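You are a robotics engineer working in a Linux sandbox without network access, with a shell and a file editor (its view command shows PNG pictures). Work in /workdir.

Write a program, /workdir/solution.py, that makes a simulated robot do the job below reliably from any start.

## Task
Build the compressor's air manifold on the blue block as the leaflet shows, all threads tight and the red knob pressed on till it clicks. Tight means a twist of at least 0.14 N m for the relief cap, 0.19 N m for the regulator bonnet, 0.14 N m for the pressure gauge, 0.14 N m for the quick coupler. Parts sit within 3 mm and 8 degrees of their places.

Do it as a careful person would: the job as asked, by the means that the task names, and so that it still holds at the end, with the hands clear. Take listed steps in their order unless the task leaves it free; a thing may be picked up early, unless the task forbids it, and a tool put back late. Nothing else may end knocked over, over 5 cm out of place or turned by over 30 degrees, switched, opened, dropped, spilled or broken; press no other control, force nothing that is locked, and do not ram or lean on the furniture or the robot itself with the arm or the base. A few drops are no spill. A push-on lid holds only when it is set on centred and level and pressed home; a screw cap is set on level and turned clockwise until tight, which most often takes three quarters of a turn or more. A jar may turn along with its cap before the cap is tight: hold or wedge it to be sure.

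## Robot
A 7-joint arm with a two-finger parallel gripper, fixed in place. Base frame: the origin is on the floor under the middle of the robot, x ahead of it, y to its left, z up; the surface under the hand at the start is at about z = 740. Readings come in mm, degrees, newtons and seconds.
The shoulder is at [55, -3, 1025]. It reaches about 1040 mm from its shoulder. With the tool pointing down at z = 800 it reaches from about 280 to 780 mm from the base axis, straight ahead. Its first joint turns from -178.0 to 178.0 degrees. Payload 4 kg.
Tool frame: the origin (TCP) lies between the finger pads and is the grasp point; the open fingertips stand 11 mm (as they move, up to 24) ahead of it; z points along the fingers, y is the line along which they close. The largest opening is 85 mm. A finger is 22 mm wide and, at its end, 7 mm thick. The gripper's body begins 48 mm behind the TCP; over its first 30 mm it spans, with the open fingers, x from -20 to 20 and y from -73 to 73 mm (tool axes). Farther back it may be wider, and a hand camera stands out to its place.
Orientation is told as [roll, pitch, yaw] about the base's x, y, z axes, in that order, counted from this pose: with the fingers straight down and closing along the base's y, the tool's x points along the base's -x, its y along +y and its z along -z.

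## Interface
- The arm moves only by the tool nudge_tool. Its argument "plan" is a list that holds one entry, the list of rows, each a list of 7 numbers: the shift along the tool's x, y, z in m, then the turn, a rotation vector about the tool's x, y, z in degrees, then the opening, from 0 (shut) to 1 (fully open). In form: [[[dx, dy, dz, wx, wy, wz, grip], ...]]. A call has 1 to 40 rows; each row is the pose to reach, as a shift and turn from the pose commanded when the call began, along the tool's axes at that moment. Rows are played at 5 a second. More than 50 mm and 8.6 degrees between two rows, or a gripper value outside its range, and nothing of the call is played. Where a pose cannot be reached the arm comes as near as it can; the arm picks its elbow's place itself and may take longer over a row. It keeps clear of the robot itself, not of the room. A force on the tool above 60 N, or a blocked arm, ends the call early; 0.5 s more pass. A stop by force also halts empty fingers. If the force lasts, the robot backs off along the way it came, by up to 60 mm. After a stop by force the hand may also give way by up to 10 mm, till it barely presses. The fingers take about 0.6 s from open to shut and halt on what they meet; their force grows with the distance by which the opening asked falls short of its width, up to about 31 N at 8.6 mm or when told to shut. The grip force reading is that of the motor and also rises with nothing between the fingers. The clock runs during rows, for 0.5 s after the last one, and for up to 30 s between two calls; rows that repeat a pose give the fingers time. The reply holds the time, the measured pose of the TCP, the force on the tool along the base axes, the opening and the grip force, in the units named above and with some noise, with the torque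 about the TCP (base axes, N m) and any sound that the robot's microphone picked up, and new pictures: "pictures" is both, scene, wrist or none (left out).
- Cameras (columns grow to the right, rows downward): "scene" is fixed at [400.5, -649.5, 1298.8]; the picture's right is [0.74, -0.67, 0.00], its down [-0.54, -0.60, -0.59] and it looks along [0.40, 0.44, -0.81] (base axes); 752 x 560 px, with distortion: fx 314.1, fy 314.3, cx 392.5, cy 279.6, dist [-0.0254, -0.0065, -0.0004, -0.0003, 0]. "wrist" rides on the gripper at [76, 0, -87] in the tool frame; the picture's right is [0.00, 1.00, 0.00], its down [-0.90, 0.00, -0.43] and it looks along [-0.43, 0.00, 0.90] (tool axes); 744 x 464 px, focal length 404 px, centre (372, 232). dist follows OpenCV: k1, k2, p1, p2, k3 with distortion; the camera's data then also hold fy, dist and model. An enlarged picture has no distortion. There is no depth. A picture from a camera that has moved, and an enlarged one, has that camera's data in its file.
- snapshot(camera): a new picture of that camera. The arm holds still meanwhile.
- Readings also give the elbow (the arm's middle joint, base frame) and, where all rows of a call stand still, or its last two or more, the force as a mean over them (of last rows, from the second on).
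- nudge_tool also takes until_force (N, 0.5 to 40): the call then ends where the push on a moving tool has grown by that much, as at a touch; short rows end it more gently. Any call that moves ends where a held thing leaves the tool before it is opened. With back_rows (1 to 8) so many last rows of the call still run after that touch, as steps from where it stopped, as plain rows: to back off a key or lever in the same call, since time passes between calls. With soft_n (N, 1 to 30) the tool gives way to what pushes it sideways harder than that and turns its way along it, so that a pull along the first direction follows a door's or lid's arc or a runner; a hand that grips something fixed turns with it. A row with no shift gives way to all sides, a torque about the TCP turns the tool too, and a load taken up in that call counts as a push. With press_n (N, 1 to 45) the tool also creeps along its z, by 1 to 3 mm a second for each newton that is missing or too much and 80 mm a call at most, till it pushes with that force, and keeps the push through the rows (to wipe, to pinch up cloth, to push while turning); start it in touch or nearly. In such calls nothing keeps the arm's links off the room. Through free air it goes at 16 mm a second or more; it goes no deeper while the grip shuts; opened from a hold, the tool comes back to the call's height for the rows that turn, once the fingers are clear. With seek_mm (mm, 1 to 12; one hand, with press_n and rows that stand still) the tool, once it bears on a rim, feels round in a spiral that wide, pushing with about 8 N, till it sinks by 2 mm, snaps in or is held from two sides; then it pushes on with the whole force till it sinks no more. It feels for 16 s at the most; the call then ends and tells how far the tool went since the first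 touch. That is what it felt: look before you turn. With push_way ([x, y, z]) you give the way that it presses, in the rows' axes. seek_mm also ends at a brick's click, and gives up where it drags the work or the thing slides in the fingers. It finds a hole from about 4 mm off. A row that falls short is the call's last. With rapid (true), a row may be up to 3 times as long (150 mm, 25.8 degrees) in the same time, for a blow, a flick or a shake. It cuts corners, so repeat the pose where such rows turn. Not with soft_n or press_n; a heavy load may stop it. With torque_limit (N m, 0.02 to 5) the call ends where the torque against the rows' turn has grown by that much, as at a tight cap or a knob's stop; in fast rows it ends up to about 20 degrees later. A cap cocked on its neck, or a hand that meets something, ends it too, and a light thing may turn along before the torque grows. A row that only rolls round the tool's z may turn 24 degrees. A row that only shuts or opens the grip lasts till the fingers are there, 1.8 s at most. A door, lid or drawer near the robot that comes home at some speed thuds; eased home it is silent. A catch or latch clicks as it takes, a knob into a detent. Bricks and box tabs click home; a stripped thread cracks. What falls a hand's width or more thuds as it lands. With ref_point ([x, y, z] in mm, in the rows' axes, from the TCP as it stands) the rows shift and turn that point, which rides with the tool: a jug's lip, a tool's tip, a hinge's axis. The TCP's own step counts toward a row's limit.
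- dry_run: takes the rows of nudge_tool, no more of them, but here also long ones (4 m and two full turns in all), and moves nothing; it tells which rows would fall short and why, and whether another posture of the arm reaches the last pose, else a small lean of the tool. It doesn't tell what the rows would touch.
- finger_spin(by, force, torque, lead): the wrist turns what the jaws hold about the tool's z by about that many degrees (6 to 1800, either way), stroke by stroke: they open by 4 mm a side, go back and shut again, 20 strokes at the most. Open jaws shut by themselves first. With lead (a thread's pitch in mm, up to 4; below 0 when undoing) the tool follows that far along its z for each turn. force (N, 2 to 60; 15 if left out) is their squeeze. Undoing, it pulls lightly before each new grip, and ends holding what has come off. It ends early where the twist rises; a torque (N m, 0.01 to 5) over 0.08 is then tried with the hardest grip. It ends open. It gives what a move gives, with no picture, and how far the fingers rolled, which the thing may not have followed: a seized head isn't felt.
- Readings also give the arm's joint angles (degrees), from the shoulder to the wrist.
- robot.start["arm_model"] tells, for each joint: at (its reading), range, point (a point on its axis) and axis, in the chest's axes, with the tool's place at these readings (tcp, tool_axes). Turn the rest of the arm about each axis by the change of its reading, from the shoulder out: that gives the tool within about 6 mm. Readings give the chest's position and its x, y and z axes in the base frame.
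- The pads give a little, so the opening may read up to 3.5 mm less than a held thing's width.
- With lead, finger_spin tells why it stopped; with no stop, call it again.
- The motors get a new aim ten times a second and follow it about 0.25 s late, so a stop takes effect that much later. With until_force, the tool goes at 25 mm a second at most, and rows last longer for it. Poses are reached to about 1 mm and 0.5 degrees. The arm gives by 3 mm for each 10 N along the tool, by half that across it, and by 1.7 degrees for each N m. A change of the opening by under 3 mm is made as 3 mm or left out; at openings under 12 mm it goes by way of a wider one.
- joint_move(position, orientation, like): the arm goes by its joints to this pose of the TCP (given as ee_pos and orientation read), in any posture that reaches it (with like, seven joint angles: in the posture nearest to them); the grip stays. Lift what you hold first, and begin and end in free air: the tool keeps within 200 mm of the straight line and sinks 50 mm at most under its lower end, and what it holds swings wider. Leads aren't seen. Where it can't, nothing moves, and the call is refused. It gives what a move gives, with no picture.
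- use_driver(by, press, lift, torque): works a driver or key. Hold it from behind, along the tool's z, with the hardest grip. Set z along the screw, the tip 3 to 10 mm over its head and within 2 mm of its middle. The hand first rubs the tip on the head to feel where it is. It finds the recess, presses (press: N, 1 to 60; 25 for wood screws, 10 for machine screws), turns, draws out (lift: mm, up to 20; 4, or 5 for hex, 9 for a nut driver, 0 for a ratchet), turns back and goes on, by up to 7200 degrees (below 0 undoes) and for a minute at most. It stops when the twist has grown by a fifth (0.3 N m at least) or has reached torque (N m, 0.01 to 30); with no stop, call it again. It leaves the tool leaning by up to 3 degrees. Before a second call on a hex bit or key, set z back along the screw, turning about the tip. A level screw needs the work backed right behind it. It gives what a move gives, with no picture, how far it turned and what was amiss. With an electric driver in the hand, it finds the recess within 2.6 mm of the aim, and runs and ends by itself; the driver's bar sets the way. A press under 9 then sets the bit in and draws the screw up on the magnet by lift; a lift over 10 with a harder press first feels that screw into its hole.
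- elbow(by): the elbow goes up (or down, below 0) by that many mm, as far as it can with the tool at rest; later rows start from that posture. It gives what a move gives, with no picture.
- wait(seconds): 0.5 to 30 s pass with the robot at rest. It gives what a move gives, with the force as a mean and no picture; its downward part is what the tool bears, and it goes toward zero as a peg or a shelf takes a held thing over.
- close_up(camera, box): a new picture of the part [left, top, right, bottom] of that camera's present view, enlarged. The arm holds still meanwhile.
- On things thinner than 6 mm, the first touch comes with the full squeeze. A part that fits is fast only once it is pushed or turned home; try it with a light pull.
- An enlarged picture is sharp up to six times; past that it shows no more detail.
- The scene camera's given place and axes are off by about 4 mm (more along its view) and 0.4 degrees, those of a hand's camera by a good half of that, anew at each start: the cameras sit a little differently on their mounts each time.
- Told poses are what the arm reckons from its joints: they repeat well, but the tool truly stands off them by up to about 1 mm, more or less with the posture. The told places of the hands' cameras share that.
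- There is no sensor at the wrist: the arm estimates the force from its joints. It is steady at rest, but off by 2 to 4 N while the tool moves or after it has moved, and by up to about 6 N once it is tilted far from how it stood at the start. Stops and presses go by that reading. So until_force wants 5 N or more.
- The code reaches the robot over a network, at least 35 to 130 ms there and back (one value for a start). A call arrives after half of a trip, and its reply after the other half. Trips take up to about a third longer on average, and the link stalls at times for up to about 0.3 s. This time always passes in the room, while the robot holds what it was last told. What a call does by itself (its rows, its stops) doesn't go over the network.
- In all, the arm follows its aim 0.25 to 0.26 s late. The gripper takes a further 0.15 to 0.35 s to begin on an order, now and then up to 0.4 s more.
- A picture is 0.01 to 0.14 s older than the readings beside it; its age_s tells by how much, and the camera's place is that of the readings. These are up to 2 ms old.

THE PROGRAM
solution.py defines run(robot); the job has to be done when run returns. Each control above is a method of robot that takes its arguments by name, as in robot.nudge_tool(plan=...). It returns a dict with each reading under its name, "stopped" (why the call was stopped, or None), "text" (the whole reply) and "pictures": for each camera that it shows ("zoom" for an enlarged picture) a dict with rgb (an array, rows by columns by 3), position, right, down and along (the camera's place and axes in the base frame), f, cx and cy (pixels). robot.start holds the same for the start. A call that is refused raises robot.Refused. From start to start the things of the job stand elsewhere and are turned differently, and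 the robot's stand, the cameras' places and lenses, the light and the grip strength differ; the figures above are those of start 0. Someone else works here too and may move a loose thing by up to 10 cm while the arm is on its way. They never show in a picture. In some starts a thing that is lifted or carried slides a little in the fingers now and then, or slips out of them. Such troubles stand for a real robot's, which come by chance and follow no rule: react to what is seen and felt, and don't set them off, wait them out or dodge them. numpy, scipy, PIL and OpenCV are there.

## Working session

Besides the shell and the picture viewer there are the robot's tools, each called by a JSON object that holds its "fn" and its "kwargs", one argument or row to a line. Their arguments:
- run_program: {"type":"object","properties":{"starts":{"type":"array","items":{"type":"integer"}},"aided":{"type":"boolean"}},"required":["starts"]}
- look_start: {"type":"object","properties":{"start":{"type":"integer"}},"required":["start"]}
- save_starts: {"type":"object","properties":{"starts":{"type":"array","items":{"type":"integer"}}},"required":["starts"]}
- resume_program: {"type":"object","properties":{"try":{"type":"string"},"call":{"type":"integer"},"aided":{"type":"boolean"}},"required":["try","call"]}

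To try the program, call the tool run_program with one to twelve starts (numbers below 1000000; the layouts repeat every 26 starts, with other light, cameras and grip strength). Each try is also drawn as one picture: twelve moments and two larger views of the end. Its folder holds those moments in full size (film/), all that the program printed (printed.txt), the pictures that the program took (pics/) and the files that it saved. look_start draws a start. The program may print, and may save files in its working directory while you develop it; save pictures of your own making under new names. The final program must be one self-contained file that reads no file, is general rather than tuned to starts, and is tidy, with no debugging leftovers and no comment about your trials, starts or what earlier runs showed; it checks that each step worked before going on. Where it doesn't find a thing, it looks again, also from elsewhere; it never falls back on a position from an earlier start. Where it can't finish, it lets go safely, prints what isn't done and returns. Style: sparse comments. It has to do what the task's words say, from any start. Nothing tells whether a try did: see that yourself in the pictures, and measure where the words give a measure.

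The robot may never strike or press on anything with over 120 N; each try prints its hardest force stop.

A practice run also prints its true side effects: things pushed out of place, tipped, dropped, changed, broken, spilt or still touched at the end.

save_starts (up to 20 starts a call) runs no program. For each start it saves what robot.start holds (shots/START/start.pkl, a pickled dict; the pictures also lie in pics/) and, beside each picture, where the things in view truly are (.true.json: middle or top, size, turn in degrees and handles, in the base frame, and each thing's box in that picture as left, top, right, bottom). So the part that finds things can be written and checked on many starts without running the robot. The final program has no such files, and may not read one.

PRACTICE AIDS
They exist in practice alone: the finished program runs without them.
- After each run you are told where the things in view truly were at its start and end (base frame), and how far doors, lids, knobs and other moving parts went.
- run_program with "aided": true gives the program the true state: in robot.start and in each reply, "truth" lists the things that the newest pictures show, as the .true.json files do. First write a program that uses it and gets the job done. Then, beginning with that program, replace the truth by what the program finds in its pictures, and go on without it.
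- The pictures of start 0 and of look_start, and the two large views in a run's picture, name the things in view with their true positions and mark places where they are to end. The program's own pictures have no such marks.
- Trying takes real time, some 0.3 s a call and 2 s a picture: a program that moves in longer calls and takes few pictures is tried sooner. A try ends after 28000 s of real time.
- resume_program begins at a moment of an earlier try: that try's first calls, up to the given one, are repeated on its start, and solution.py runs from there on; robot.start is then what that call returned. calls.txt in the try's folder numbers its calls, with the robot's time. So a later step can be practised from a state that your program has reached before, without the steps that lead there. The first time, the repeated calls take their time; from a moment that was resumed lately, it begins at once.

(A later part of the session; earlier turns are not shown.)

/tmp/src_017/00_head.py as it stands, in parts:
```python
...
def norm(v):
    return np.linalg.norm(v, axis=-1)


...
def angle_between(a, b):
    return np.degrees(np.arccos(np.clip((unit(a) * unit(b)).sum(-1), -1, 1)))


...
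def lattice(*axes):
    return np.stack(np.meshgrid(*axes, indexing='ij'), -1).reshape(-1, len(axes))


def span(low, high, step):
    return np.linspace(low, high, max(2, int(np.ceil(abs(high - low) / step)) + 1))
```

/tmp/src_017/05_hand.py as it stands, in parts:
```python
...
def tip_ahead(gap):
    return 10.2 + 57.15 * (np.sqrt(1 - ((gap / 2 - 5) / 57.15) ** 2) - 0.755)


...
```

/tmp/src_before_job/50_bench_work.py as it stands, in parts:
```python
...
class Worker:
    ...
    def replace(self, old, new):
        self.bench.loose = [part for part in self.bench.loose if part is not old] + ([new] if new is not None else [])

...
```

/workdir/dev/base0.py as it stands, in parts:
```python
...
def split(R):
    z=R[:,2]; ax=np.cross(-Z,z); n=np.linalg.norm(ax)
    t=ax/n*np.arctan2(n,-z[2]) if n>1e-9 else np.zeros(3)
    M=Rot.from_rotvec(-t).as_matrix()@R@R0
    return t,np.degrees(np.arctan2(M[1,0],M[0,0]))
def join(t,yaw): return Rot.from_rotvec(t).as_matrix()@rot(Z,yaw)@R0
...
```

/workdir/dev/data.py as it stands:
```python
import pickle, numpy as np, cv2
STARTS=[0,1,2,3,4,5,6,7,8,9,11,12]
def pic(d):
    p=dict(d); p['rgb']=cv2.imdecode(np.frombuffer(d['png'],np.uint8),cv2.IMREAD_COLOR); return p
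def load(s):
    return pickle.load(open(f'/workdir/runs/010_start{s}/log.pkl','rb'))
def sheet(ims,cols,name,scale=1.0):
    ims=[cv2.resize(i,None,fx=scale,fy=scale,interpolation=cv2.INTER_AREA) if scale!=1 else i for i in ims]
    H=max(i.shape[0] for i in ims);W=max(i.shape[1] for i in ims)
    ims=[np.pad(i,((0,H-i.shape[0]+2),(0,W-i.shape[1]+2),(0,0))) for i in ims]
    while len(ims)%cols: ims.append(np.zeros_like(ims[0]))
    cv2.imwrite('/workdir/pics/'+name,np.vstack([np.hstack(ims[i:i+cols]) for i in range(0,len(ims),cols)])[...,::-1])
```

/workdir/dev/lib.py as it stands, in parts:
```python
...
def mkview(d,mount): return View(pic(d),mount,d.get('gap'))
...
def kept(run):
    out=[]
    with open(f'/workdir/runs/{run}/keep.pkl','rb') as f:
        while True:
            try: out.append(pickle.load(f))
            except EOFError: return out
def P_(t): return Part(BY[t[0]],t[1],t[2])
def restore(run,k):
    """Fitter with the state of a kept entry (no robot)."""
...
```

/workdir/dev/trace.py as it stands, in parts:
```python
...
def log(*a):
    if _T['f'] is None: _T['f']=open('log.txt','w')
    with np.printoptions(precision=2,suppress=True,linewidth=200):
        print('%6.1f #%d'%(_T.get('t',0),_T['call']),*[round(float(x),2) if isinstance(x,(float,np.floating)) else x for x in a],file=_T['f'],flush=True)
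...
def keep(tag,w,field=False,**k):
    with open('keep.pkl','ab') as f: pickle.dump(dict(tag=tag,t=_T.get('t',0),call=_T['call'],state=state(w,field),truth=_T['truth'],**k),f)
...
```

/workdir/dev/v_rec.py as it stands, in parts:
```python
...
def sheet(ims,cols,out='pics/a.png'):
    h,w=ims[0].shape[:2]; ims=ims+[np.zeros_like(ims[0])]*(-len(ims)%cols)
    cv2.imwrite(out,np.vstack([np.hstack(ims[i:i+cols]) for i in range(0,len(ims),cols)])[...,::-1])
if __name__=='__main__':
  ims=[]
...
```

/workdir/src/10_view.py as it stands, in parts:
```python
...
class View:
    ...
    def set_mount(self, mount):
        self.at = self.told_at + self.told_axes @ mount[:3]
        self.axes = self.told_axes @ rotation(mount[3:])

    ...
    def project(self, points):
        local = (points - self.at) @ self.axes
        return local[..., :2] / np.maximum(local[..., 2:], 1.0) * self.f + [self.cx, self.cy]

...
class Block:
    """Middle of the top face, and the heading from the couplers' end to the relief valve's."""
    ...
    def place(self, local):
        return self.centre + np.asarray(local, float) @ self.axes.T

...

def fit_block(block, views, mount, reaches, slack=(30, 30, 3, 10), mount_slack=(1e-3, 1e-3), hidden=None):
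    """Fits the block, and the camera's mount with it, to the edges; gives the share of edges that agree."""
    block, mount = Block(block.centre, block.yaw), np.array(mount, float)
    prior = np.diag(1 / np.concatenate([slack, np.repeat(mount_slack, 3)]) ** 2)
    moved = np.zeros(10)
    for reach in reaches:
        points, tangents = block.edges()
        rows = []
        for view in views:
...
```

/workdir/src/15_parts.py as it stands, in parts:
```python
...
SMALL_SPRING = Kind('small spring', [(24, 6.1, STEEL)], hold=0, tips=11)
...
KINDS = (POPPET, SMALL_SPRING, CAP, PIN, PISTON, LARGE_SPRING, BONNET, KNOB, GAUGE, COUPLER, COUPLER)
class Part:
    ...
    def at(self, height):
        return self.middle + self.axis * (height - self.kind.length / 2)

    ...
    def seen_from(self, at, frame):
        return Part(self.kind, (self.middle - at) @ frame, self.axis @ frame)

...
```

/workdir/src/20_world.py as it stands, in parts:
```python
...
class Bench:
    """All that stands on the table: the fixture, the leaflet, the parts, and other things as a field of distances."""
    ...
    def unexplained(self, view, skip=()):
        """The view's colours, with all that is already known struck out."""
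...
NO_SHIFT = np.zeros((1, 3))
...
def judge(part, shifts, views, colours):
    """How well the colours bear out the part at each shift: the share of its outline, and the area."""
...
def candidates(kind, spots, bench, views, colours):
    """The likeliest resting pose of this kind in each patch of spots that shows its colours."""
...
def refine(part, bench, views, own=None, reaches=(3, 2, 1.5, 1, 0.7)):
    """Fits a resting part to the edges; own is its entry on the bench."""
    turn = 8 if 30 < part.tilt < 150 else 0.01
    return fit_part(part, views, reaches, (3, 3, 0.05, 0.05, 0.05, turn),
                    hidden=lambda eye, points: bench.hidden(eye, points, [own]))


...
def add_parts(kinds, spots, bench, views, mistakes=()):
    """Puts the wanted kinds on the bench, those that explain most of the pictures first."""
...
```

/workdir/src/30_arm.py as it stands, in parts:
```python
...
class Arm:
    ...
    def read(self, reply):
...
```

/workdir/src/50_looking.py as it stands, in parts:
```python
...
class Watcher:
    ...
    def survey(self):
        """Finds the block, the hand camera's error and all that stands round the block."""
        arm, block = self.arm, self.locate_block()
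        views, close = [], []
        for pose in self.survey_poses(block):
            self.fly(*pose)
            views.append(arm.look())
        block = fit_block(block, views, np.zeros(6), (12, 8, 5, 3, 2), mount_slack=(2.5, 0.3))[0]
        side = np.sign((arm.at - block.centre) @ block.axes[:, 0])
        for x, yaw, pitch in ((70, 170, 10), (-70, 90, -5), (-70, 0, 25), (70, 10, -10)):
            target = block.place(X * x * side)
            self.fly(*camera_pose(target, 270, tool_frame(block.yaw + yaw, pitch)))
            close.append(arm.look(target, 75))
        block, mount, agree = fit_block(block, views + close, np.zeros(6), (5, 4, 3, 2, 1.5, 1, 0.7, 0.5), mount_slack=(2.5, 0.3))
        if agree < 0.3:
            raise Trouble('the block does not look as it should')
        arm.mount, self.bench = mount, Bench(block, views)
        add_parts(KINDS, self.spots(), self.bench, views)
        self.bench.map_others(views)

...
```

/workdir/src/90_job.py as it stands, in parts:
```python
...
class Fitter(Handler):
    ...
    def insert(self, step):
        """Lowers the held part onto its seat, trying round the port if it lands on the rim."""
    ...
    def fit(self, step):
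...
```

View /workdir/pics/a.png

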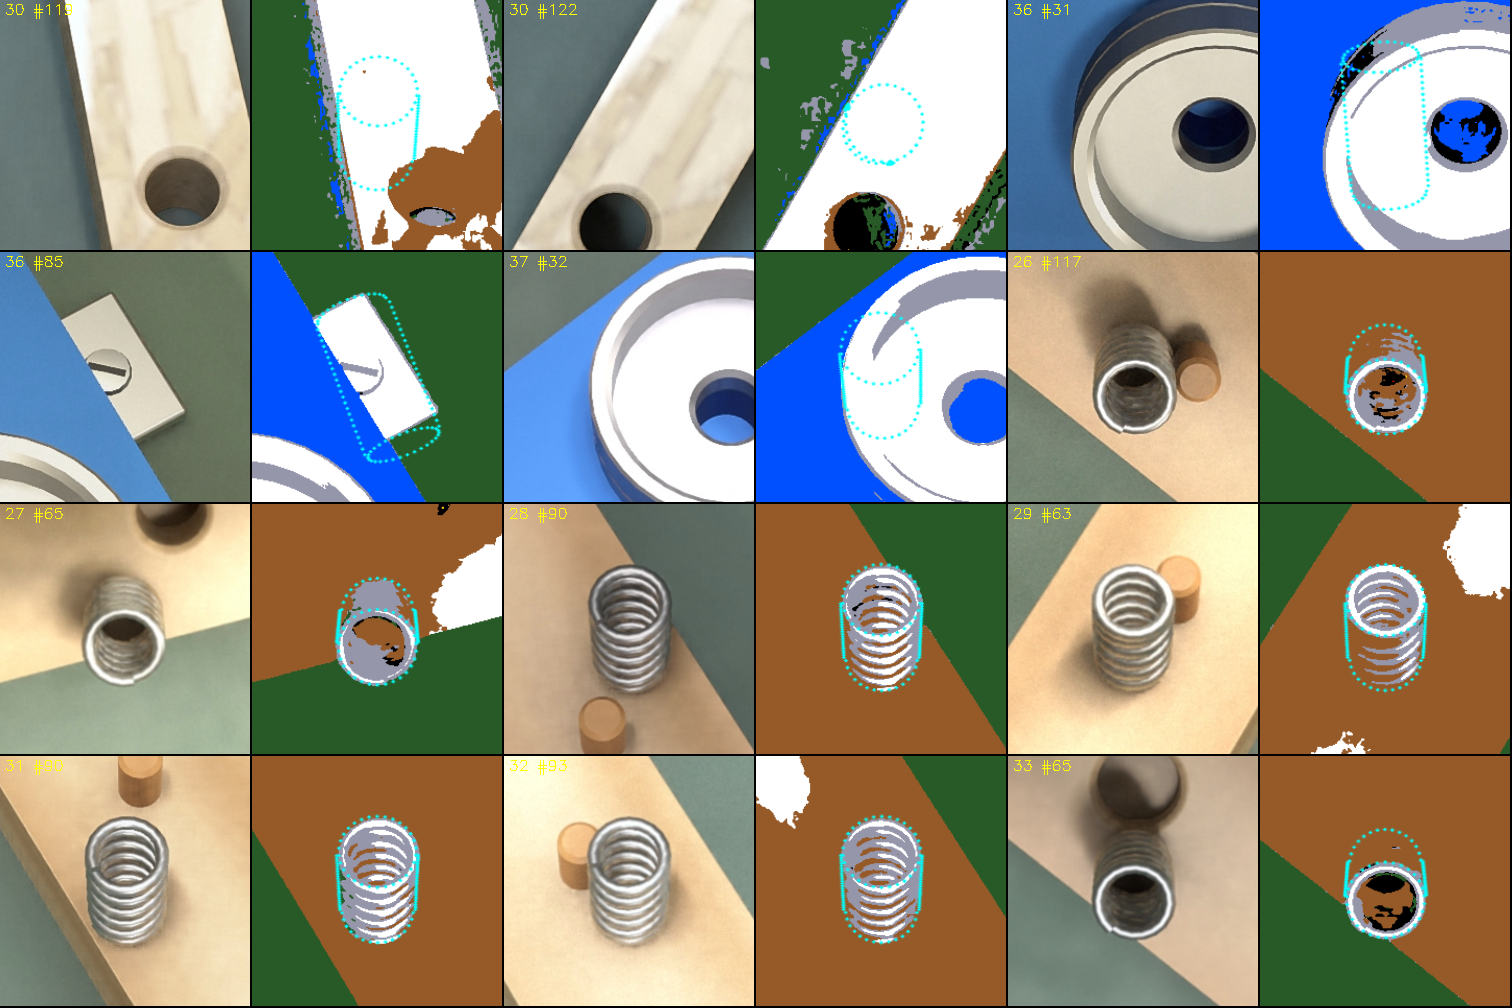

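```bash
cd /workdir && grep -A14 "===== valve pin" runs/020_start33/log.txt | head -16 | cut -c1-220; grep -B6 -A12 "grip on the valve pin" runs/020_start28/log.txt | cut -c1-200; ls runs/020_start33 runs/020_start33/pics | head -20; python3 - <<'E'
import sys; sys.path.insert(0,'/workdir/dev')
from lib import *
K=kept('020_start33'); ims=[]
for k in K:
    if k['tag'] in('sight','held') and 225<k['call']<260: ims.append(cv2.resize(mkview(k['view'],k['state']['mount']).rgb,(744,464)))
for k in K:
    if k['tag']=='stock' and 250<k['call']<275:
        for d in k['views']:
            v=mkview(d,k['state']['mount']); c=v.project(np.array([604,-124,789.])); q=5
            ims.append(cv2.warpAffine(v.rgb,np.array([[q,0,372-q*c[0]],[0,q,232-q*c[1]]]),(744,464),flags=cv2.INTER_CUBIC))
        print([t for t in k['truth'] if 'pin' in t['name']])
sheet(ims[:4],2,'a.png')
E
```

```text
 403.6 #219 ===== valve pin
 411.7 #223   recognise valve pin 1.44
 415.5 #226   recognise valve pin 1.66
 415.5 #227 inspect valve pin tb [-0.4 -1.9 -1.6] tilt 0/0 moved [-0.5 -0.4  0. ]
 422.6 #232   hover share 0.87 agree 0.92 [-0.16  0.04  0.  ] tb [-0.2 -2.  -1.6] tilt 0/0
 434.2 #240 pick valve pin cost 1.44 lean 0 slant 0 w 16.9 gap 16.8 grip 35.9 J [170. -68. 117.  65.  58.  77.  34.]
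 441.3 #245   sight [-0.06 -0.06 -0.  ] 0.94
 441.3 #246   held  [-0.   -0.34  1.75] tip 0.45 [1.73 1.68] tb [-1.  -1.  -3.1] tilt 1/0 gap 16.8
 443.4 #247    ! nudge_tool stopped in row 5: the held thing left the tool; the commanded pose is now the measured one 
 449.7 #251 TROUBLE the valve pin slipped out
 452.8 #253 ===== valve pin
 464.5 #260   STOCK gone [] new [] missing ['valve pin']
 495.6 #284   STOCK gone [] new [] missing ['valve pin']
 495.6 #284 SEARCH valve pin ['valve pin']
 507.3 #290   STOCK gone [] new [] missing ['valve pin']
 537.6 #314   STOCK gone [] new [] missing ['valve pin']
 352.6 #205   twist 0.33
 353.6 #206   twist 0.49
 356.9 #208 ===== valve pin
 363.3 #212   recognise valve pin 1.89
 363.3 #213 inspect valve pin tb [ 1.3 -0.  -1.9] tilt 0/0 moved [-0.4 -0.   0. ]
 370.5 #218   hover share 0.9 agree 0.97 [0.17 0.11 0.  ] tb [ 1.1 -0.1 -1.9] tilt 0/0
 379.9 #225 TROUBLE the grip on the valve pin is wrong
 382.9 #227 ===== valve pin
 386.7 #230   recognise valve pin 0.0
 386.7 #231   STOCK gone [] new [('valve pin', 'tb [ 0.6  0.9 -0.8] tilt 90/90')] missing []
 386.7 #231 inspect valve pin LOST
 388.9 #233   recognise valve pin 1.62
 388.9 #234 inspect valve pin tb [ 0.9  1.1 -0.8] tilt 90/90 moved [-0.3 -0.2 -0. ]
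 399.3 #240   hover share 0.84 agree 0.91 [-0.14 -0.59  0.  ] tb [ 1.1  1.7 -0.8] tilt 90/90
 409.8 #248 pick valve pin cost 6.47 lean 30 slant 60 w 16.9 gap 16.8 grip 42.7 J [ -2.  52.  19.  86. -66.  37. -88.]
 415.7 #251   held  [1.44 0.11 1.16] tip 0.57 [1.65 1.72] tb [ 0.1 -0.6 -1.8] tilt 1/0 gap 16.8
 433.1 #262   recognise valve pin 1.99
 433.1 #263 inspect valve pin tb [ 0.9  0.6 -1.9] tilt 0/0 moved [-0.6 -1.5  0. ]
 438.9 #268   hover share 0.86 agree 0.94 [ 0.1  -0.25  0.  ] tb [ 0.8  0.8 -1.9] tilt 0/0
runs/020_start33:
calls.txt
film
film.png
keep.pkl
log.txt
pics
printed.txt
solution.py

runs/020_start33/pics:
000_scene.json
000_scene.png
000_wrist.json
000_wrist.png
001_wrist.json
001_wrist.png
007_wrist.json
007_wrist.png
009_wrist.json
[{'name': 'valve pin', 'centre': [604.0, -124.0, 789.0], 'size': [17.0, 17.0, 31.0], 'yaw': -160.0, 'tilt': 81, 'foot_top_z': [777.0, 802.0]}]
```

View /workdir/pics/a.png

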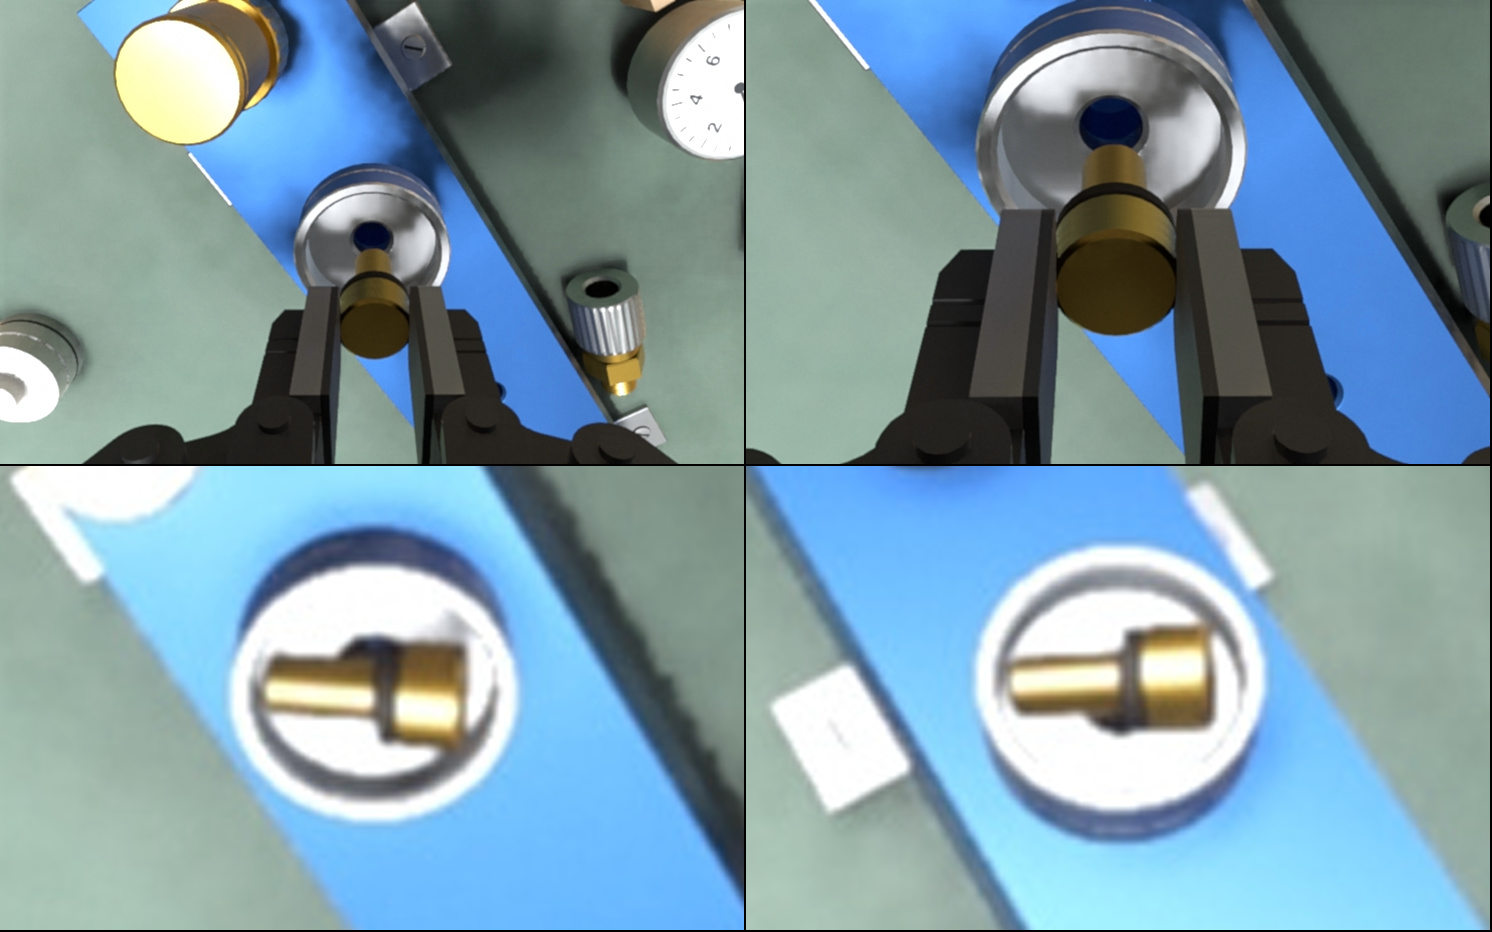

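```bash
cd /workdir
ls runs/020_start33/pics | grep -c true; ls shots; grep -B5 -A3 "slipped out" runs/020_start28/log.txt | cut -c1-200; for d in runs/020_start*; do python3 -c "
import sys; sys.path.insert(0,'dev')
import pickle
k=pickle.load(open('$d/keep.pkl','rb')); print('$d',k['state']['joints'].round())"; done
```

```text
0
0
1
10
11
12
2
3
4
5
6
7
8
9
1033.8 #627   recognise quick coupler 1.56
1037.8 #629   recognise quick coupler 1.63
1037.8 #630 inspect quick coupler tb [ 1.7  0.2 -2. ] tilt 90/90 moved [-0.7 -0.2  0. ]
1045.8 #635   hover share 0.76 agree 0.79 [ 0.27 -0.06  0.  ] tb [ 1.4  0.3 -2. ] tilt 90/90
1055.9 #643    ! nudge_tool stopped in row 4: the held thing left the tool; the commanded pose is now the measured one 
1055.9 #643 TROUBLE the quick coupler slipped out
1059.2 #645 ===== quick coupler
1064.2 #648   recognise quick coupler 1.7
1064.2 #649   STOCK gone [] new [] missing ['quick coupler']
runs/020_start26 [ -3.  46.  32.  65. -31.  82. -45.]
runs/020_start27 [-80.  65. -22.  22.  12. 101. -54.]
runs/020_start28 [ 22.  55.  70.  71. -57.  94. -36.]
runs/020_start29 [-37.  73. -28.   3.  20. 111. -46.]
runs/020_start30 [-35.  55. -17.  43.   6.  89. -56.]
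runs/020_start31 [-10.  42.   4.  68. -13.  75. -62.]
runs/020_start32 [-38.  54. -33.  52.  17.  84. -66.]
runs/020_start33 [135. -55. 128.  60.  31.  84. -78.]
runs/020_start34 [-39.  56. -30.  45.  16.  88. -60.]
runs/020_start36 [-37.  73. -14.   2.   7. 111. -46.]
runs/020_start37 [ -9.  42.   7.  67. -14.  76. -61.]
runs/020_start9 [-29.  48. -17.  59.   3.  79. -64.]
```

{"fn": "save_starts", "kwargs": {
  "starts": [26,27,28,29,30,31,32,33,34,36,37]
}}

```text
shots/26: start.pkl, pics/000_scene.true.json, pics/000_wrist.true.json
shots/27: start.pkl, pics/000_scene.true.json, pics/000_wrist.true.json
shots/28: start.pkl, pics/000_scene.true.json, pics/000_wrist.true.json
shots/29: start.pkl, pics/000_scene.true.json, pics/000_wrist.true.json
shots/30: start.pkl, pics/000_scene.true.json, pics/000_wrist.true.json
shots/31: start.pkl, pics/000_scene.true.json, pics/000_wrist.true.json
shots/32: start.pkl, pics/000_scene.true.json, pics/000_wrist.true.json
shots/33: start.pkl, pics/000_scene.true.json, pics/000_wrist.true.json
shots/34: start.pkl, pics/000_scene.true.json, pics/000_wrist.true.json
shots/36: start.pkl, pics/000_scene.true.json, pics/000_wrist.true.json
shots/37: start.pkl, pics/000_scene.true.json, pics/000_wrist.true.json
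```

```bash
cd /workdir && cat > dev/t_slip.py <<'E'
import sys,glob,os; sys.path.insert(0,'/workdir/dev')
from lib import *
np.set_printoptions(precision=1,suppress=True)
for run in sorted(glob.glob('/workdir/runs/%s_start*'%sys.argv[1])):
    run=os.path.basename(run); K=kept(run); logs=open(f'/workdir/runs/{run}/log.txt').read().split('\n')
    for i,k in enumerate(K):
        if k['tag']!='hover' or sys.argv[2] not in k['seen'][0]: continue
        S=k['state']; p=P_(k['seen'])
        if p.tilt<10: continue
        h=p.seen_from(S['at']-Z*35,S['frame'])
        nxt=K[i+1]['tag'] if i+1<len(K) else ''
        end=abs(h.axis[1])>.7
        t=h.at(np.arange(26.5,48)[:,None]); ins=np.minimum(11-abs(t[:,0]),tip_ahead(25)-t[:,2])
        print(run[4:],k['call'],'END' if end else 'side','lean',round(angle_between(S['frame'][:,2],-Z)),'cz %.2f'%S['frame'][2,1],'mid',h.middle,'axis',h.axis,'inset %.1f'%ins.max(),'len',(ins>1).sum(),'<<<<' if nxt=='trouble' else '')
E
python3 dev/t_slip.py 020 coupler; python3 dev/t_slip.py 019 coupler | grep -E "<<<|END"
```

```text
start26 611 side lean 15 cz 0.00 mid [-5.6  0.  14.9] axis [1.  0.  0.3] inset 7.9 len 14 
start26 641 side lean 38 cz -0.00 mid [-4.1  0.6 23. ] axis [ 0.8 -0.  -0.6] inset 6.8 len 16 
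start26 743 side lean 30 cz -0.00 mid [15.4 -0.  28. ] axis [-0.9  0.  -0.5] inset 6.8 len 13 
start27 528 side lean 38 cz -0.00 mid [-5.3 -1.9 23.6] axis [ 0.8  0.  -0.6] inset 7.1 len 17 
start27 625 side lean 37 cz -0.00 mid [ 4.7 -0.3 22.3] axis [-0.8 -0.  -0.6] inset 7.4 len 16 
start28 635 side lean 0 cz 0.00 mid [ 6.1  0.  17.4] axis [-1.  0.  0.] inset 6.4 len 14 <<<<
start28 654 side lean 0 cz -0.00 mid [-6.1 -0.8 16.5] axis [ 1. -0. -0.] inset 7.3 len 14 
start28 683 side lean 38 cz 0.00 mid [-4.3 -0.4 22.9] axis [ 0.8  0.  -0.6] inset 7.0 len 16 
start28 791 side lean 0 cz 0.00 mid [ 6.5  0.5 16.9] axis [-1.  0. -0.] inset 6.8 len 14 
start28 821 side lean 38 cz -0.00 mid [-4.2  0.  22. ] axis [ 0.8 -0.  -0.6] inset 7.5 len 16 
start29 631 END lean 12 cz 0.00 mid [ 1.2  0.2 13.2] axis [ 0. -1.  0.] inset 9.7 len 22 
start29 659 side lean 38 cz -0.00 mid [-4.1 -0.2 23.1] axis [ 0.8 -0.  -0.6] inset 6.8 len 16 
start29 760 side lean 16 cz -0.00 mid [-5.6 -0.5 14.9] axis [ 1.  -0.   0.3] inset 7.8 len 14 
start29 788 side lean 38 cz 0.01 mid [-4.9  0.7 22.7] axis [ 0.8 -0.  -0.6] inset 7.4 len 17 
start30 133 side lean 15 cz -0.01 mid [-5.3  0.2 15.7] axis [1.  0.  0.3] inset 7.4 len 14 
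start31 580 side lean 15 cz -0.00 mid [-5.8  0.3 15. ] axis [ 1.  -0.   0.3] inset 7.8 len 14 
start31 611 side lean 38 cz 0.00 mid [-4.1  0.2 22.4] axis [ 0.8  0.  -0.6] inset 7.1 len 16 
start31 705 side lean 10 cz -0.18 mid [-5.4  0.4 16.5] axis [ 1. -0. -0.] inset 7.2 len 13 
start31 736 side lean 38 cz 0.00 mid [-4.   0.4 23.1] axis [ 0.8 -0.  -0.6] inset 6.7 len 16 
start32 619 side lean 15 cz -0.00 mid [ 5.9  0.7 17.7] axis [-1.  -0.1 -0.3] inset 8.2 len 15 
start32 648 side lean 38 cz -0.00 mid [-3.2  0.4 22.1] axis [ 0.8 -0.  -0.6] inset 6.8 len 15 
start32 748 side lean 20 cz -0.34 mid [-5.1 -0.  21. ] axis [ 1.  0. -0.] inset 2.8 len 13 
start32 777 side lean 37 cz 0.01 mid [-3.6 -0.  22.2] axis [ 0.8 -0.  -0.6] inset 7.0 len 15 
start34 439 END lean 12 cz -0.00 mid [-0.1 -1.  18.3] axis [-0.  1. -0.] inset 5.5 len 22 
start34 642 side lean 38 cz 0.00 mid [-5.2  0.3 23. ] axis [ 0.8  0.  -0.6] inset 7.1 len 17 
start34 738 END lean 1 cz 0.01 mid [-0.6  0.4 12. ] axis [ 0. -1. -0.] inset 10.7 len 22 
start34 765 side lean 37 cz 0.00 mid [-4.6  0.8 22.8] axis [ 0.8 -0.  -0.6] inset 7.3 len 16 
start0 627 side lean 0 cz 0.00 mid [-5.7  0.1 21.8] axis [ 1. -0. -0.] inset 1.9 len 14 <<<<
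start11 652 END lean 0 cz -0.00 mid [ 2.6  0.6 16. ] axis [ 0.  1. -0.] inset 7.8 len 22 <<<<
start11 807 END lean 0 cz 0.00 mid [ 0.4  1.1 17.8] axis [-0.  1.  0.] inset 5.9 len 22 
start3 592 END lean 12 cz -0.01 mid [ 0.5  0.  12.9] axis [ 0. -1.  0.] inset 10.4 len 22 
start3 663 side lean 38 cz -0.00 mid [-5.2 -0.1 25. ] axis [ 0.8  0.  -0.6] inset 6.3 len 15 <<<<
start7 588 END lean 0 cz -0.01 mid [-5.3 -0.3 13.3] axis [ 0. -1.  0.] inset 5.9 len 22 
start8 448 END lean 12 cz -0.00 mid [-1.4  0.3 16. ] axis [-0.  1. -0.] inset 7.8 len 22 
start8 773 END lean 0 cz -0.01 mid [ 0.1  0.2 12.4] axis [-0. -1.  0.] inset 10.9 len 22 
start8 800 side lean 37 cz 0.00 mid [-4.3  0.3 24.7] axis [ 0.8  0.  -0.6] inset 5.9 len 15 <<<<
```

```bash
cd /workdir && python3 - <<'E'
import pickle,os,numpy as np
for s in sorted(map(int,os.listdir('shots'))):
    d=pickle.load(open(f'shots/{s}/start.pkl','rb')); print(s,np.round(d['ee_pos']),np.round(d['joint angles']),np.round(d['elbow']),np.round(d['chest position']))
E
grep -h " pick " runs/019_start7/log.txt runs/020_start33/log.txt | grep -o "J .*" | head -30 | paste - - -
```

```text
0 [ 275. -361. 1021.] [ -58.   17.    2.   91.   -1.   72. -120.] [ 119. -106. 1428.] [   0.   -0. 1025.]
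1 [ 130. -353. 1105.] [ -78.    6.    1.   89.   -0.   85. -101.] [  64.  -47. 1443.] [  -0.   -0. 1025.]
2 [ 411.  297. 1039.] [ 32.  22. -13.  81.   5.  78. 136.] [ 196.   77. 1415.] [  -0.   -0. 1025.]
3 [ 303. -346. 1013.] [ -55.   17.    0.   92.   -0.   71. -125.] [ 128. -106. 1426.] [   0.    0. 1025.]
4 [ 324. -327. 1099.] [ -37.   15.   19.   80.   -5.   86. -124.] [ 143.  -70. 1431.] [   0.    0. 1025.]
5 [ 304.  345. 1008.] [ 53.  18.  -2.  92.   1.  70. 125.] [ 141.   98. 1426.] [  -0.   -0. 1025.]
6 [ 336. -314. 1096.] [ -47.   14.    2.   81.   -1.   85. -131.] [ 127.  -80. 1432.] [   0.    0. 1025.]
7 [ 498. -219. 1036.] [  -2.   28.   40.   77.  -18.   82. -138.] [ 262.  -16. 1394.] [  -0.    0. 1025.]
8 [ 355. -299. 1028.] [ -44.   16.    2.   90.   -0.   73. -134.] [ 141.  -87. 1428.] [  -0.   -0. 1025.]
9 [ 551.  -63. 1018.] [  32.   46.   83.   79.  -45.   93. -136.] [ 323.  154. 1315.] [   0.    0. 1025.]
10 [ 438. -140. 1095.] [  -2.   12.   24.   84.   -5.   84. -154.] [ 153.   -9. 1435.] [  -0.   -0. 1025.]
11 [ 344. -306. 1074.] [ -47.   15.    0.   84.   -0.   81. -133.] [ 128.  -82. 1432.] [   0.    0. 1025.]
12 [ 373. -262. 1009.] [ -30.   16.   13.   95.   -4.   69. -136.] [ 157.  -62. 1430.] [   0.   -0. 1025.]
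26 [ 456.   58. 1081.] [-35.  22. -63.  85.  20.  85. 152.] [ 182.  -96. 1416.] [   0.    0. 1025.]
27 [ -71. -370. 1066.] [-110.   11.   -0.   90.    0.   79.  -70.] [  27.  -76. 1437.] [   0.    0. 1025.]
28 [ 334.  317. 1030.] [ 47.  16.  -2.  90.   1.  73. 130.] [ 144.   83. 1429.] [   0.   -0. 1025.]
29 [ 309. -340. 1004.] [ -54.   18.    0.   93.    0.   69. -126.] [ 131. -107. 1426.] [   0.    0. 1025.]
30 [ 334. -253. 1103.] [ -36.    8.    8.   87.   -1.   85. -136.] [ 105.  -39. 1441.] [   0.    0. 1025.]
31 [ 543.   22. 1012.] [-30.  37. -58.  79.  31.  81. 152.] [ 271. -130. 1365.] [  -0.    0. 1025.]
32 [ 483. -250. 1001.] [ -13.   28.   29.   81.  -14.   75. -138.] [ 255.  -51. 1395.] [   0.    0. 1025.]
33 [ 460.  -20. 1039.] [126. -52.  74.  94.  50. 100. 131.] [ 261. -257. 1290.] [  -0.    0. 1025.]
34 [ 360. -286. 1025.] [ -38.   16.    8.   92.   -2.   72. -134.] [ 148.  -74. 1430.] [  -0.    0. 1025.]
36 [ 367. -278. 1027.] [ -36.   16.    8.   92.   -2.   73. -135.] [ 148.  -71. 1430.] [   0.   -0. 1025.]
37 [ 543.   14. 1005.] [-28.  35. -52.  80.  27.  79. 156.] [ 265. -118. 1373.] [   0.    0. 1025.]
J [-33.  47. -31.  94.  30.  47.  19.]	J [  2.  61. -18.  49.  16.  71.  44.]	J [ -3.  74. -22.  30.  12.  59.  54.]
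J [-17.  43.  -2. 113.  72.  35.  44.]	J [-28.  43.  16.  95. -16.  44.  82.]	J [ 10.  56. -14.  64.  13.  62.  56.]
J [-22.  35.  -8. 112.   8.  33.  58.]	J [-7. 62. -8. 45.  8. 74. 60.]	J [ -9.  61.  19.  54. -16.  58.  97.]
J [ 41.  57.  44. 118.  28.  24.  55.]	J [-24.  33.   1. 107.  -1.  40.  65.]	J [-34.  62.  12.  53. -24.  55.  47.]
J [-20.  38.   8. 108.  -8.  35.  72.]	J [-11.  62.   3.  48.  -3.  70.  84.]	J [-24.  59.  -8.  60.   8.  62.   2.]
J [ -5.  44. -11. 116.  68.  50.  27.]	J [-20.  35.   8. 107.  -6.  38.  71.]	J [-34.  76.  29.  24. -21.  65.  69.]
J [ -1.  43.  -6. 118.  68.  46.  26.]	J [-17.  35.  12. 108. -11.  38.  76.]	J [134. -54. 127.  96.  51.  56.   4.]
J [172. -65. 137.  51.  39.  75.  35.]	J [173. -75. 145.  32.  26.  58.  51.]	J [129. -55. 130. 116.  93.  70.  33.]
J [123. -46. 152.  96.  28.  46.  46.]	J [170. -68. 117.  65.  58.  77.  34.]	
```

```bash
cd /workdir && python3 - <<'E'
def sub(f,a,b,n=1):
    s=open(f).read(); assert s.count(a)>=1,(f,a); open(f,'w').write(s.replace(a,b,n))
sub('src/10_view.py','''def fit_block(block, views,''','''def search_block(block, views):
    """The best of the fits from a spread of first guesses."""
    guesses = [Block(block.place(shift), block.yaw) for shift in lattice(span(-40, 40, 10), (-10, 0, 10), (0,))]
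    fits = [fit_block(guess, views, np.zeros(6), (8, 5, 3, 2, 1), mount_slack=(2.5, 0.3)) for guess in guesses]
    return max(fits, key=lambda fit: fit[2])[0]


def fit_block(block, views,''')
sub('src/50_looking.py','''        block = fit_block(block, views, np.zeros(6), (12, 8, 5, 3, 2), mount_slack=(2.5, 0.3))[0]
''','''        block = search_block(block, views)
''')
E
cat > dev/t_survey.py <<'E'
import sys,glob,os,time,json; sys.path.insert(0,'/workdir/dev')
from lib import *
def truth(s):
    return json.load(open(f'/workdir/shots/{s}/pics/000_scene.true.json'))['things']
def world(run):
    f=f'/tmp/w_{run}.pkl'
    k=pickle.load(open(f'/workdir/runs/{run}/keep.pkl','rb'))
    while k['tag']!='survey': k=[x for x in kept(run) if x['tag']=='survey'][0]
    views=[mkview(d,k['state']['mount']) for d in k['views']]
    if not os.path.exists(f):
        b0=Block(*k['state']['block']); t0=time.time(); b=search_block(b0,views); t=time.time()-t0
        wrong=fit_block(Block(b.place(X*15),b.yaw),views,np.zeros(6),(3,2,1),mount_slack=(2.5,.3))[2]
        b,m,ag=fit_block(b,views,np.zeros(6),(3,2,1),mount_slack=(2.5,.3))
        print(run,'block',(b.centre-b0.centre).round(1),'agree %.2f wrong %.2f %.1fs'%(ag,wrong,t))
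        if norm(b.centre-b0.centre)<4: b,m=b0,k['state']['mount']
        pickle.dump((b.centre,b.yaw,m),open(f,'wb'))
    c,y,m=pickle.load(open(f,'rb'))
    for v in views: v.set_mount(m)
    return Bench(Block(c,y),views),views
if __name__=='__main__':
  for run in sys.argv[1:]:
    B,V=world(run); T=truth(run.split('start')[1]); t0=time.time()
    spots=B.block.place(lattice(span(-450,450,3),span(-320,300,3),(0,)))
    add_parts(KINDS,spots,B,V); out=[]
    for p in B.loose:
        ok=[t for t in T if t['name']==p.kind.name and norm(np.array(t['centre'])-p.middle)<8]
        sh=judge(p,NO_SHIFT,V,[B.unexplained(v,[p]) for v in V])[0][0]; ag=refine(p,B,V,p)[1]
        if not ok or ag<0.5 or sh<0.4 or abs(ok[0]['tilt']-p.tilt)>10: out.append('%s%s s%.2f a%.2f'%('' if ok else 'FALSE ',p.kind.name[-9:],sh,ag)+(' tilt %d/%d'%(ok[0]['tilt'],p.tilt) if ok and abs(ok[0]['tilt']-p.tilt)>10 else ''))
    miss=list(KINDS); [miss.remove(p.kind) for p in B.loose]
    print(run[4:],'%.0fs'%(time.time()-t0),'|'.join(out),'MISSING %s'%[k.name for k in miss] if miss else '',flush=True)
E
cat > dev/par.sh <<'E'
#!/bin/bash
# par.sh script args... : splits the args over two processes
s=$1; shift; a=("$@"); h=$(( (${#a[@]}+1)/2 ))
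export OMP_NUM_THREADS=1 OPENBLAS_NUM_THREADS=1
python3 $s "${a[@]:0:h}" > /tmp/p1.txt 2>&1 & python3 $s "${a[@]:h}" > /tmp/p2.txt 2>&1; wait; cat /tmp/p1.txt /tmp/p2.txt
E
chmod +x dev/par.sh; dev/par.sh dev/t_survey.py $(ls runs | grep -E "019_|020_")
```

```text
019_start0 block [ 1.2  2.  -0.7] agree 0.77 wrong 0.49 3.7s
start0 41s ator knob s0.76 a0.44|ef poppet s0.72 a0.47 
019_start1 block [ 0.1  0.7 -0.2] agree 0.83 wrong 0.53 3.7s
start1 37s ator knob s0.92 a0.44 
019_start11 block [-1.2  0.8 -1.9] agree 0.84 wrong 0.55 3.1s
start11 30s or piston s0.68 a0.48|ure gauge s0.66 a0.49|k coupler s0.53 a0.49 
019_start12 block [ 2.  -0.2 -0.9] agree 0.82 wrong 0.53 4.8s
start12 33s ator knob s0.92 a0.50 
019_start2 block [-1.1 -0.1 -0.2] agree 0.84 wrong 0.54 3.6s
start2 32s ator knob s0.92 a0.49 
019_start3 block [-3.5  3.6  5.1] agree 0.67 wrong 0.45 3.2s
start3 30s FALSE or bonnet s0.69 a0.44|FALSE ator knob s0.92 a0.43|FALSE or piston s0.89 a0.52|FALSE elief cap s0.88 a0.43|FALSE ure gauge s0.55 a0.61|FALSE k coupler s0.66 a0.46|FALSE k coupler s0.58 a0.45|FALSE ef poppet s0.76 a0.48|FALSE valve pin s0.64 a0.46|FALSE ll spring s0.55 a0.68 
019_start4 block [-1.  -1.9 -1. ] agree 0.81 wrong 0.52 3.5s
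start4 28s or bonnet s0.72 a0.48|ure gauge s0.59 a0.48|k coupler s0.71 a0.36|ef poppet s0.77 a0.50|ll spring s0.44 a0.39 
019_start5 block [0.5 0.  0.1] agree 0.81 wrong 0.51 3.3s
start5 39s or bonnet s0.77 a0.43|k coupler s0.81 a0.49|k coupler s0.79 a0.40 
019_start6 block [-2.5  0.2  2.9] agree 0.71 wrong 0.47 3.5s
start6 36s or bonnet s0.76 a0.37|ator knob s0.90 a0.41|or piston s0.80 a0.48|k coupler s0.73 a0.48|k coupler s0.74 a0.44|elief cap s0.64 a0.45|ef poppet s0.81 a0.44 
019_start7 block [-1.5 -0.   1.9] agree 0.67 wrong 0.46 3.3s
start7 44s FALSE or bonnet s0.73 a0.11|ator knob s0.90 a0.33|or piston s0.76 a0.48|elief cap s0.74 a0.40|k coupler s0.70 a0.42|k coupler s0.54 a0.40|valve pin s0.75 a0.46|ef poppet s0.60 a0.50 
019_start8 block [ 2.2 -1.1  1.3] agree 0.75 wrong 0.51 2.9s
start8 31s or bonnet s0.72 a0.44|ator knob s0.93 a0.48|ure gauge s0.58 a0.35|valve pin s0.82 a0.49 
019_start9 block [-1.6  0.5 -1.2] agree 0.70 wrong 0.44 3.6s
start9 32s FALSE or bonnet s0.57 a0.17|ator knob s0.91 a0.47|ef poppet s0.67 a0.47|valve pin s0.43 a0.46 
020_start26 block [-2.3 -1.5 -1. ] agree 0.79 wrong 0.52 3.2s
start26 38s or bonnet s0.60 a0.46 
020_start27 block [ 2.1 -1.5  4. ] agree 0.59 wrong 0.46 4.3s
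start27 44s or bonnet s0.62 a0.46|ator knob s0.86 a0.36|elief cap s0.84 a0.37|or piston s0.74 a0.36|k coupler s0.65 a0.48|k coupler s0.67 a0.46|ll spring s0.62 a0.39|valve pin s0.48 a0.42|ef poppet s0.67 a0.37 
020_start28 block [2.5 0.2 1.7] agree 0.70 wrong 0.43 3.1s
start28 30s ator knob s0.92 a0.44|elief cap s0.81 a0.50|ure gauge s0.57 a0.49|k coupler s0.69 a0.44|k coupler s0.61 a0.49|ef poppet s0.81 a0.49 
020_start29 block [ 0.4 -0.8  1.6] agree 0.72 wrong 0.48 3.2s
start29 31s or bonnet s0.69 a0.36|or piston s0.90 a0.49|ator knob s0.90 a0.38|elief cap s0.87 a0.40|k coupler s0.66 a0.44|k coupler s0.58 a0.47|valve pin s0.67 a0.49|ef poppet s0.74 a0.47 
020_start30 block [ 1.3 -2.   1.8] agree 0.85 wrong 0.54 3.3s
start30 28s  
020_start31 block [-0.4 -0.6 -0.7] agree 0.80 wrong 0.48 3.1s
start31 30s or bonnet s0.76 a0.23 
020_start32 block [ 2.   0.9 -0.1] agree 0.66 wrong 0.48 3.2s
start32 39s or bonnet s0.71 a0.38|ator knob s0.90 a0.37|or piston s0.76 a0.39|ure gauge s0.62 a0.50|ef poppet s0.78 a0.45|valve pin s0.63 a0.47 
020_start33 block [-3.1  0.2  1. ] agree 0.64 wrong 0.42 3.4s
start33 35s or bonnet s0.80 a0.41|ator knob s0.78 a0.35|elief cap s0.77 a0.48|or piston s0.69 a0.46|k coupler s0.69 a0.47|k coupler s0.52 a0.45|ef poppet s0.58 a0.50 
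020_start34 block [-2.2 -1.7  0.6] agree 0.85 wrong 0.56 3.0s
start34 34s ator knob s0.91 a0.47|ure gauge s0.56 a0.43 
020_start36 block [ 0.1 15.3  0.3] agree 0.82 wrong 0.53 3.3s
start36 35s ator knob s0.93 a0.49 
020_start37 block [-0.3 18.   2.2] agree 0.75 wrong 0.47 3.1s
start37 30s ator knob s0.90 a0.43|or piston s0.74 a0.47|k coupler s0.77 a0.49|k coupler s0.56 a0.41|valve pin s0.73 a0.46 
020_start9 block [-1.9  0.7 -0.6] agree 0.77 wrong 0.52 3.2s
start9 31s ator knob s0.91 a0.44|FALSE or bonnet s0.60 a0.17 MISSING ['valve pin']
```

```bash
cd /workdir && sed -i 's/norm(b.centre-b0.centre)<4/norm(b.centre-b0.centre)<10/' dev/t_survey.py && rm /tmp/w_019_start3.pkl /tmp/w_020_start27.pkl; cat > dev/t_spring.py <<'E'
import sys; sys.path.insert(0,'/workdir/dev')
from t_survey import *
for run in sys.argv[1:]:
    B,V=world(run); T=truth(run.split('start')[1])
    k=[x for x in kept(run) if x['tag']=='survey'][0]
    B.loose=[P_(p) for p in k['state']['loose'] if p[0]!='small spring']
    spots=B.block.place(lattice(span(-450,450,3),span(-320,300,3),(0,)))
    C=[B.unexplained(v) for v in V]; t=[np.array(t['centre']) for t in T if t['name']=='small spring'][0]
    out=[];nt=nf=0
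    for w,p in candidates(SMALL_SPRING,spots,B,V,C):
        ok=norm(p.middle-t)<8 and p.tilt<10
        if norm(p.middle-t)<25 and not ok: continue
        if (ok and nt) or (not ok and nf>=2): continue
        nt+=ok; nf+=not ok
        q,ag=refine(p,B,V); L=(p.middle-B.block.centre)@B.block.axes
        out.append('%s w%.0f s%.2f a%.2f%s'%('TRUE' if ok else 'false',w,judge(q,NO_SHIFT,V,C)[0][0],ag,'' if ok else ' (%d,%d,t%d)'%(L[0],L[1],p.tilt)))
    print(run[4:],' | '.join(out),flush=True)
E
dev/par.sh dev/t_spring.py $(ls runs | grep -E "019_|020_")
cat > dev/t_agree.py <<'E'
import sys; sys.path.insert(0,'/workdir/dev')
from lib import *
for run in sys.argv[1:]:
    K=kept(run); w=restore(run,K[0]); out=[]
    for k in K[:90]:
        if k['tag']!='recognise' or not k['found']: continue
        S=k['state']; b=w.bench; b.loose=[P_(p) for p in S['loose'] if norm(p[1]-k['part'][1])>0.01]; b.fitted=[P_(p) for p in S['fitted']]
        p=P_(k['found']); V=[mkview(d,S['mount']) for d in k['views']]
        ok=[t for t in k['truth'] if t['name']==p.kind.name and norm(np.array(t['centre'])-p.middle)<6]
        ag=refine(p,b,V,None,(1,0.7))[1]
        if not ok or ag<0.6: out.append('%s%s%d %.2f'%('' if ok else 'F:',p.kind.name.split()[1][:4],len(V),ag))
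    print(run[4:],' '.join(out[:12]),flush=True)
E
dev/par.sh dev/t_agree.py $(ls runs | grep -E "019_|020_")
```

```text
start0 TRUE w54 s0.56 a0.81
start1 TRUE w66 s0.51 a0.63 | false w22 s0.31 a0.37 (-450,15,t89)
start11 TRUE w45 s0.45 a0.71 | false w19 s0.20 a0.25 (-92,-104,t89) | false w14 s0.25 a0.32 (-95,-104,t0)
start12 TRUE w70 s0.54 a0.74
start2 TRUE w68 s0.54 a0.59
019_start3 block [-3.5  3.6  5.1] agree 0.67 wrong 0.45 3.1s
start3 TRUE w82 s0.53 a0.61 | false w13 s0.10 a0.32 (77,-104,t89)
start4 TRUE w58 s0.44 a0.34
start5 TRUE w92 s0.55 a0.61 | false w12 s0.24 a0.17 (-449,12,t0) | false w10 s0.26 a0.17 (-449,12,t180)
start6 TRUE w84 s0.59 a0.60
start7 TRUE w114 s0.58 a0.66 | false w67 s0.50 a0.25 (-2,-146,t89) | false w56 s0.44 a0.27 (84,-104,t89)
start8 TRUE w45 s0.47 a0.30
start9 TRUE w49 s0.52 a0.69 | false w33 s0.29 a0.33 (77,-104,t89) | false w31 s0.29 a0.33 (80,-104,t89)
start26 TRUE w62 s0.57 a0.62
020_start27 block [ 2.1 -1.5  4. ] agree 0.59 wrong 0.46 3.2s
start27 TRUE w89 s0.62 a0.40 | false w45 s0.40 a0.22 (81,-104,t89) | false w35 s0.33 a0.16 (-450,87,t89)
start28 TRUE w89 s0.59 a0.56
start29 TRUE w54 s0.59 a0.60
start30 TRUE w65 s0.54 a0.70 | false w47 s0.36 a0.28 (-450,12,t89) | false w22 s0.35 a0.27 (-450,84,t0)
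start31 TRUE w88 s0.53 a0.66
start32 TRUE w81 s0.54 a0.57 | false w30 s0.27 a0.32 (81,-104,t89) | false w27 s0.29 a0.13 (144,-104,t89)
start33 TRUE w86 s0.64 a0.60 | false w42 s0.35 a0.22 (83,-104,t89) | false w36 s0.35 a0.25 (86,-104,t89)
start34 TRUE w34 s0.54 a0.67
start36 TRUE w42 s0.45 a0.30
start37 TRUE w63 s0.48 a0.68 | false w40 s-0.07 a0.21 (-276,-17,t0) | false w34 s0.12 a0.14 (-276,-17,t89)
start9 TRUE w63 s0.54 a0.70 | false w32 s0.32 a0.34 (81,-104,t89) | false w30 s0.32 a0.31 (78,-104,t89)
start0 
start1 
start11 
start12 coup2 0.58
start2 
start3 
start4 knob1 0.56 knob1 0.54
start5 
start6 
start7 
start8 
start9 gaug2 0.54
start26 gaug1 0.56
start27 pist2 0.58
start28 
start29 
start30 F:spri1 0.43 F:spri2 0.36 F:spri1 0.40 F:spri2 0.36 F:spri1 0.47 F:spri2 0.28 F:spri1 0.44 F:spri2 0.31 F:spri1 0.33 F:spri2 0.29 F:spri1 0.34 F:spri2 0.36
start31 
start32 bonn2 0.55
start33 
start34 
start36 F:spri1 0.35 F:spri2 0.44 F:spri1 0.45 F:spri1 0.49 F:spri2 0.31 F:spri1 0.64 F:spri2 0.60 F:spri1 0.57 F:spri2 0.45 F:spri1 0.55 F:spri2 0.42 F:spri1 0.53
start37 F:spri1 0.47 F:spri2 0.31 F:spri1 0.43 F:spri2 0.35
start9 
```

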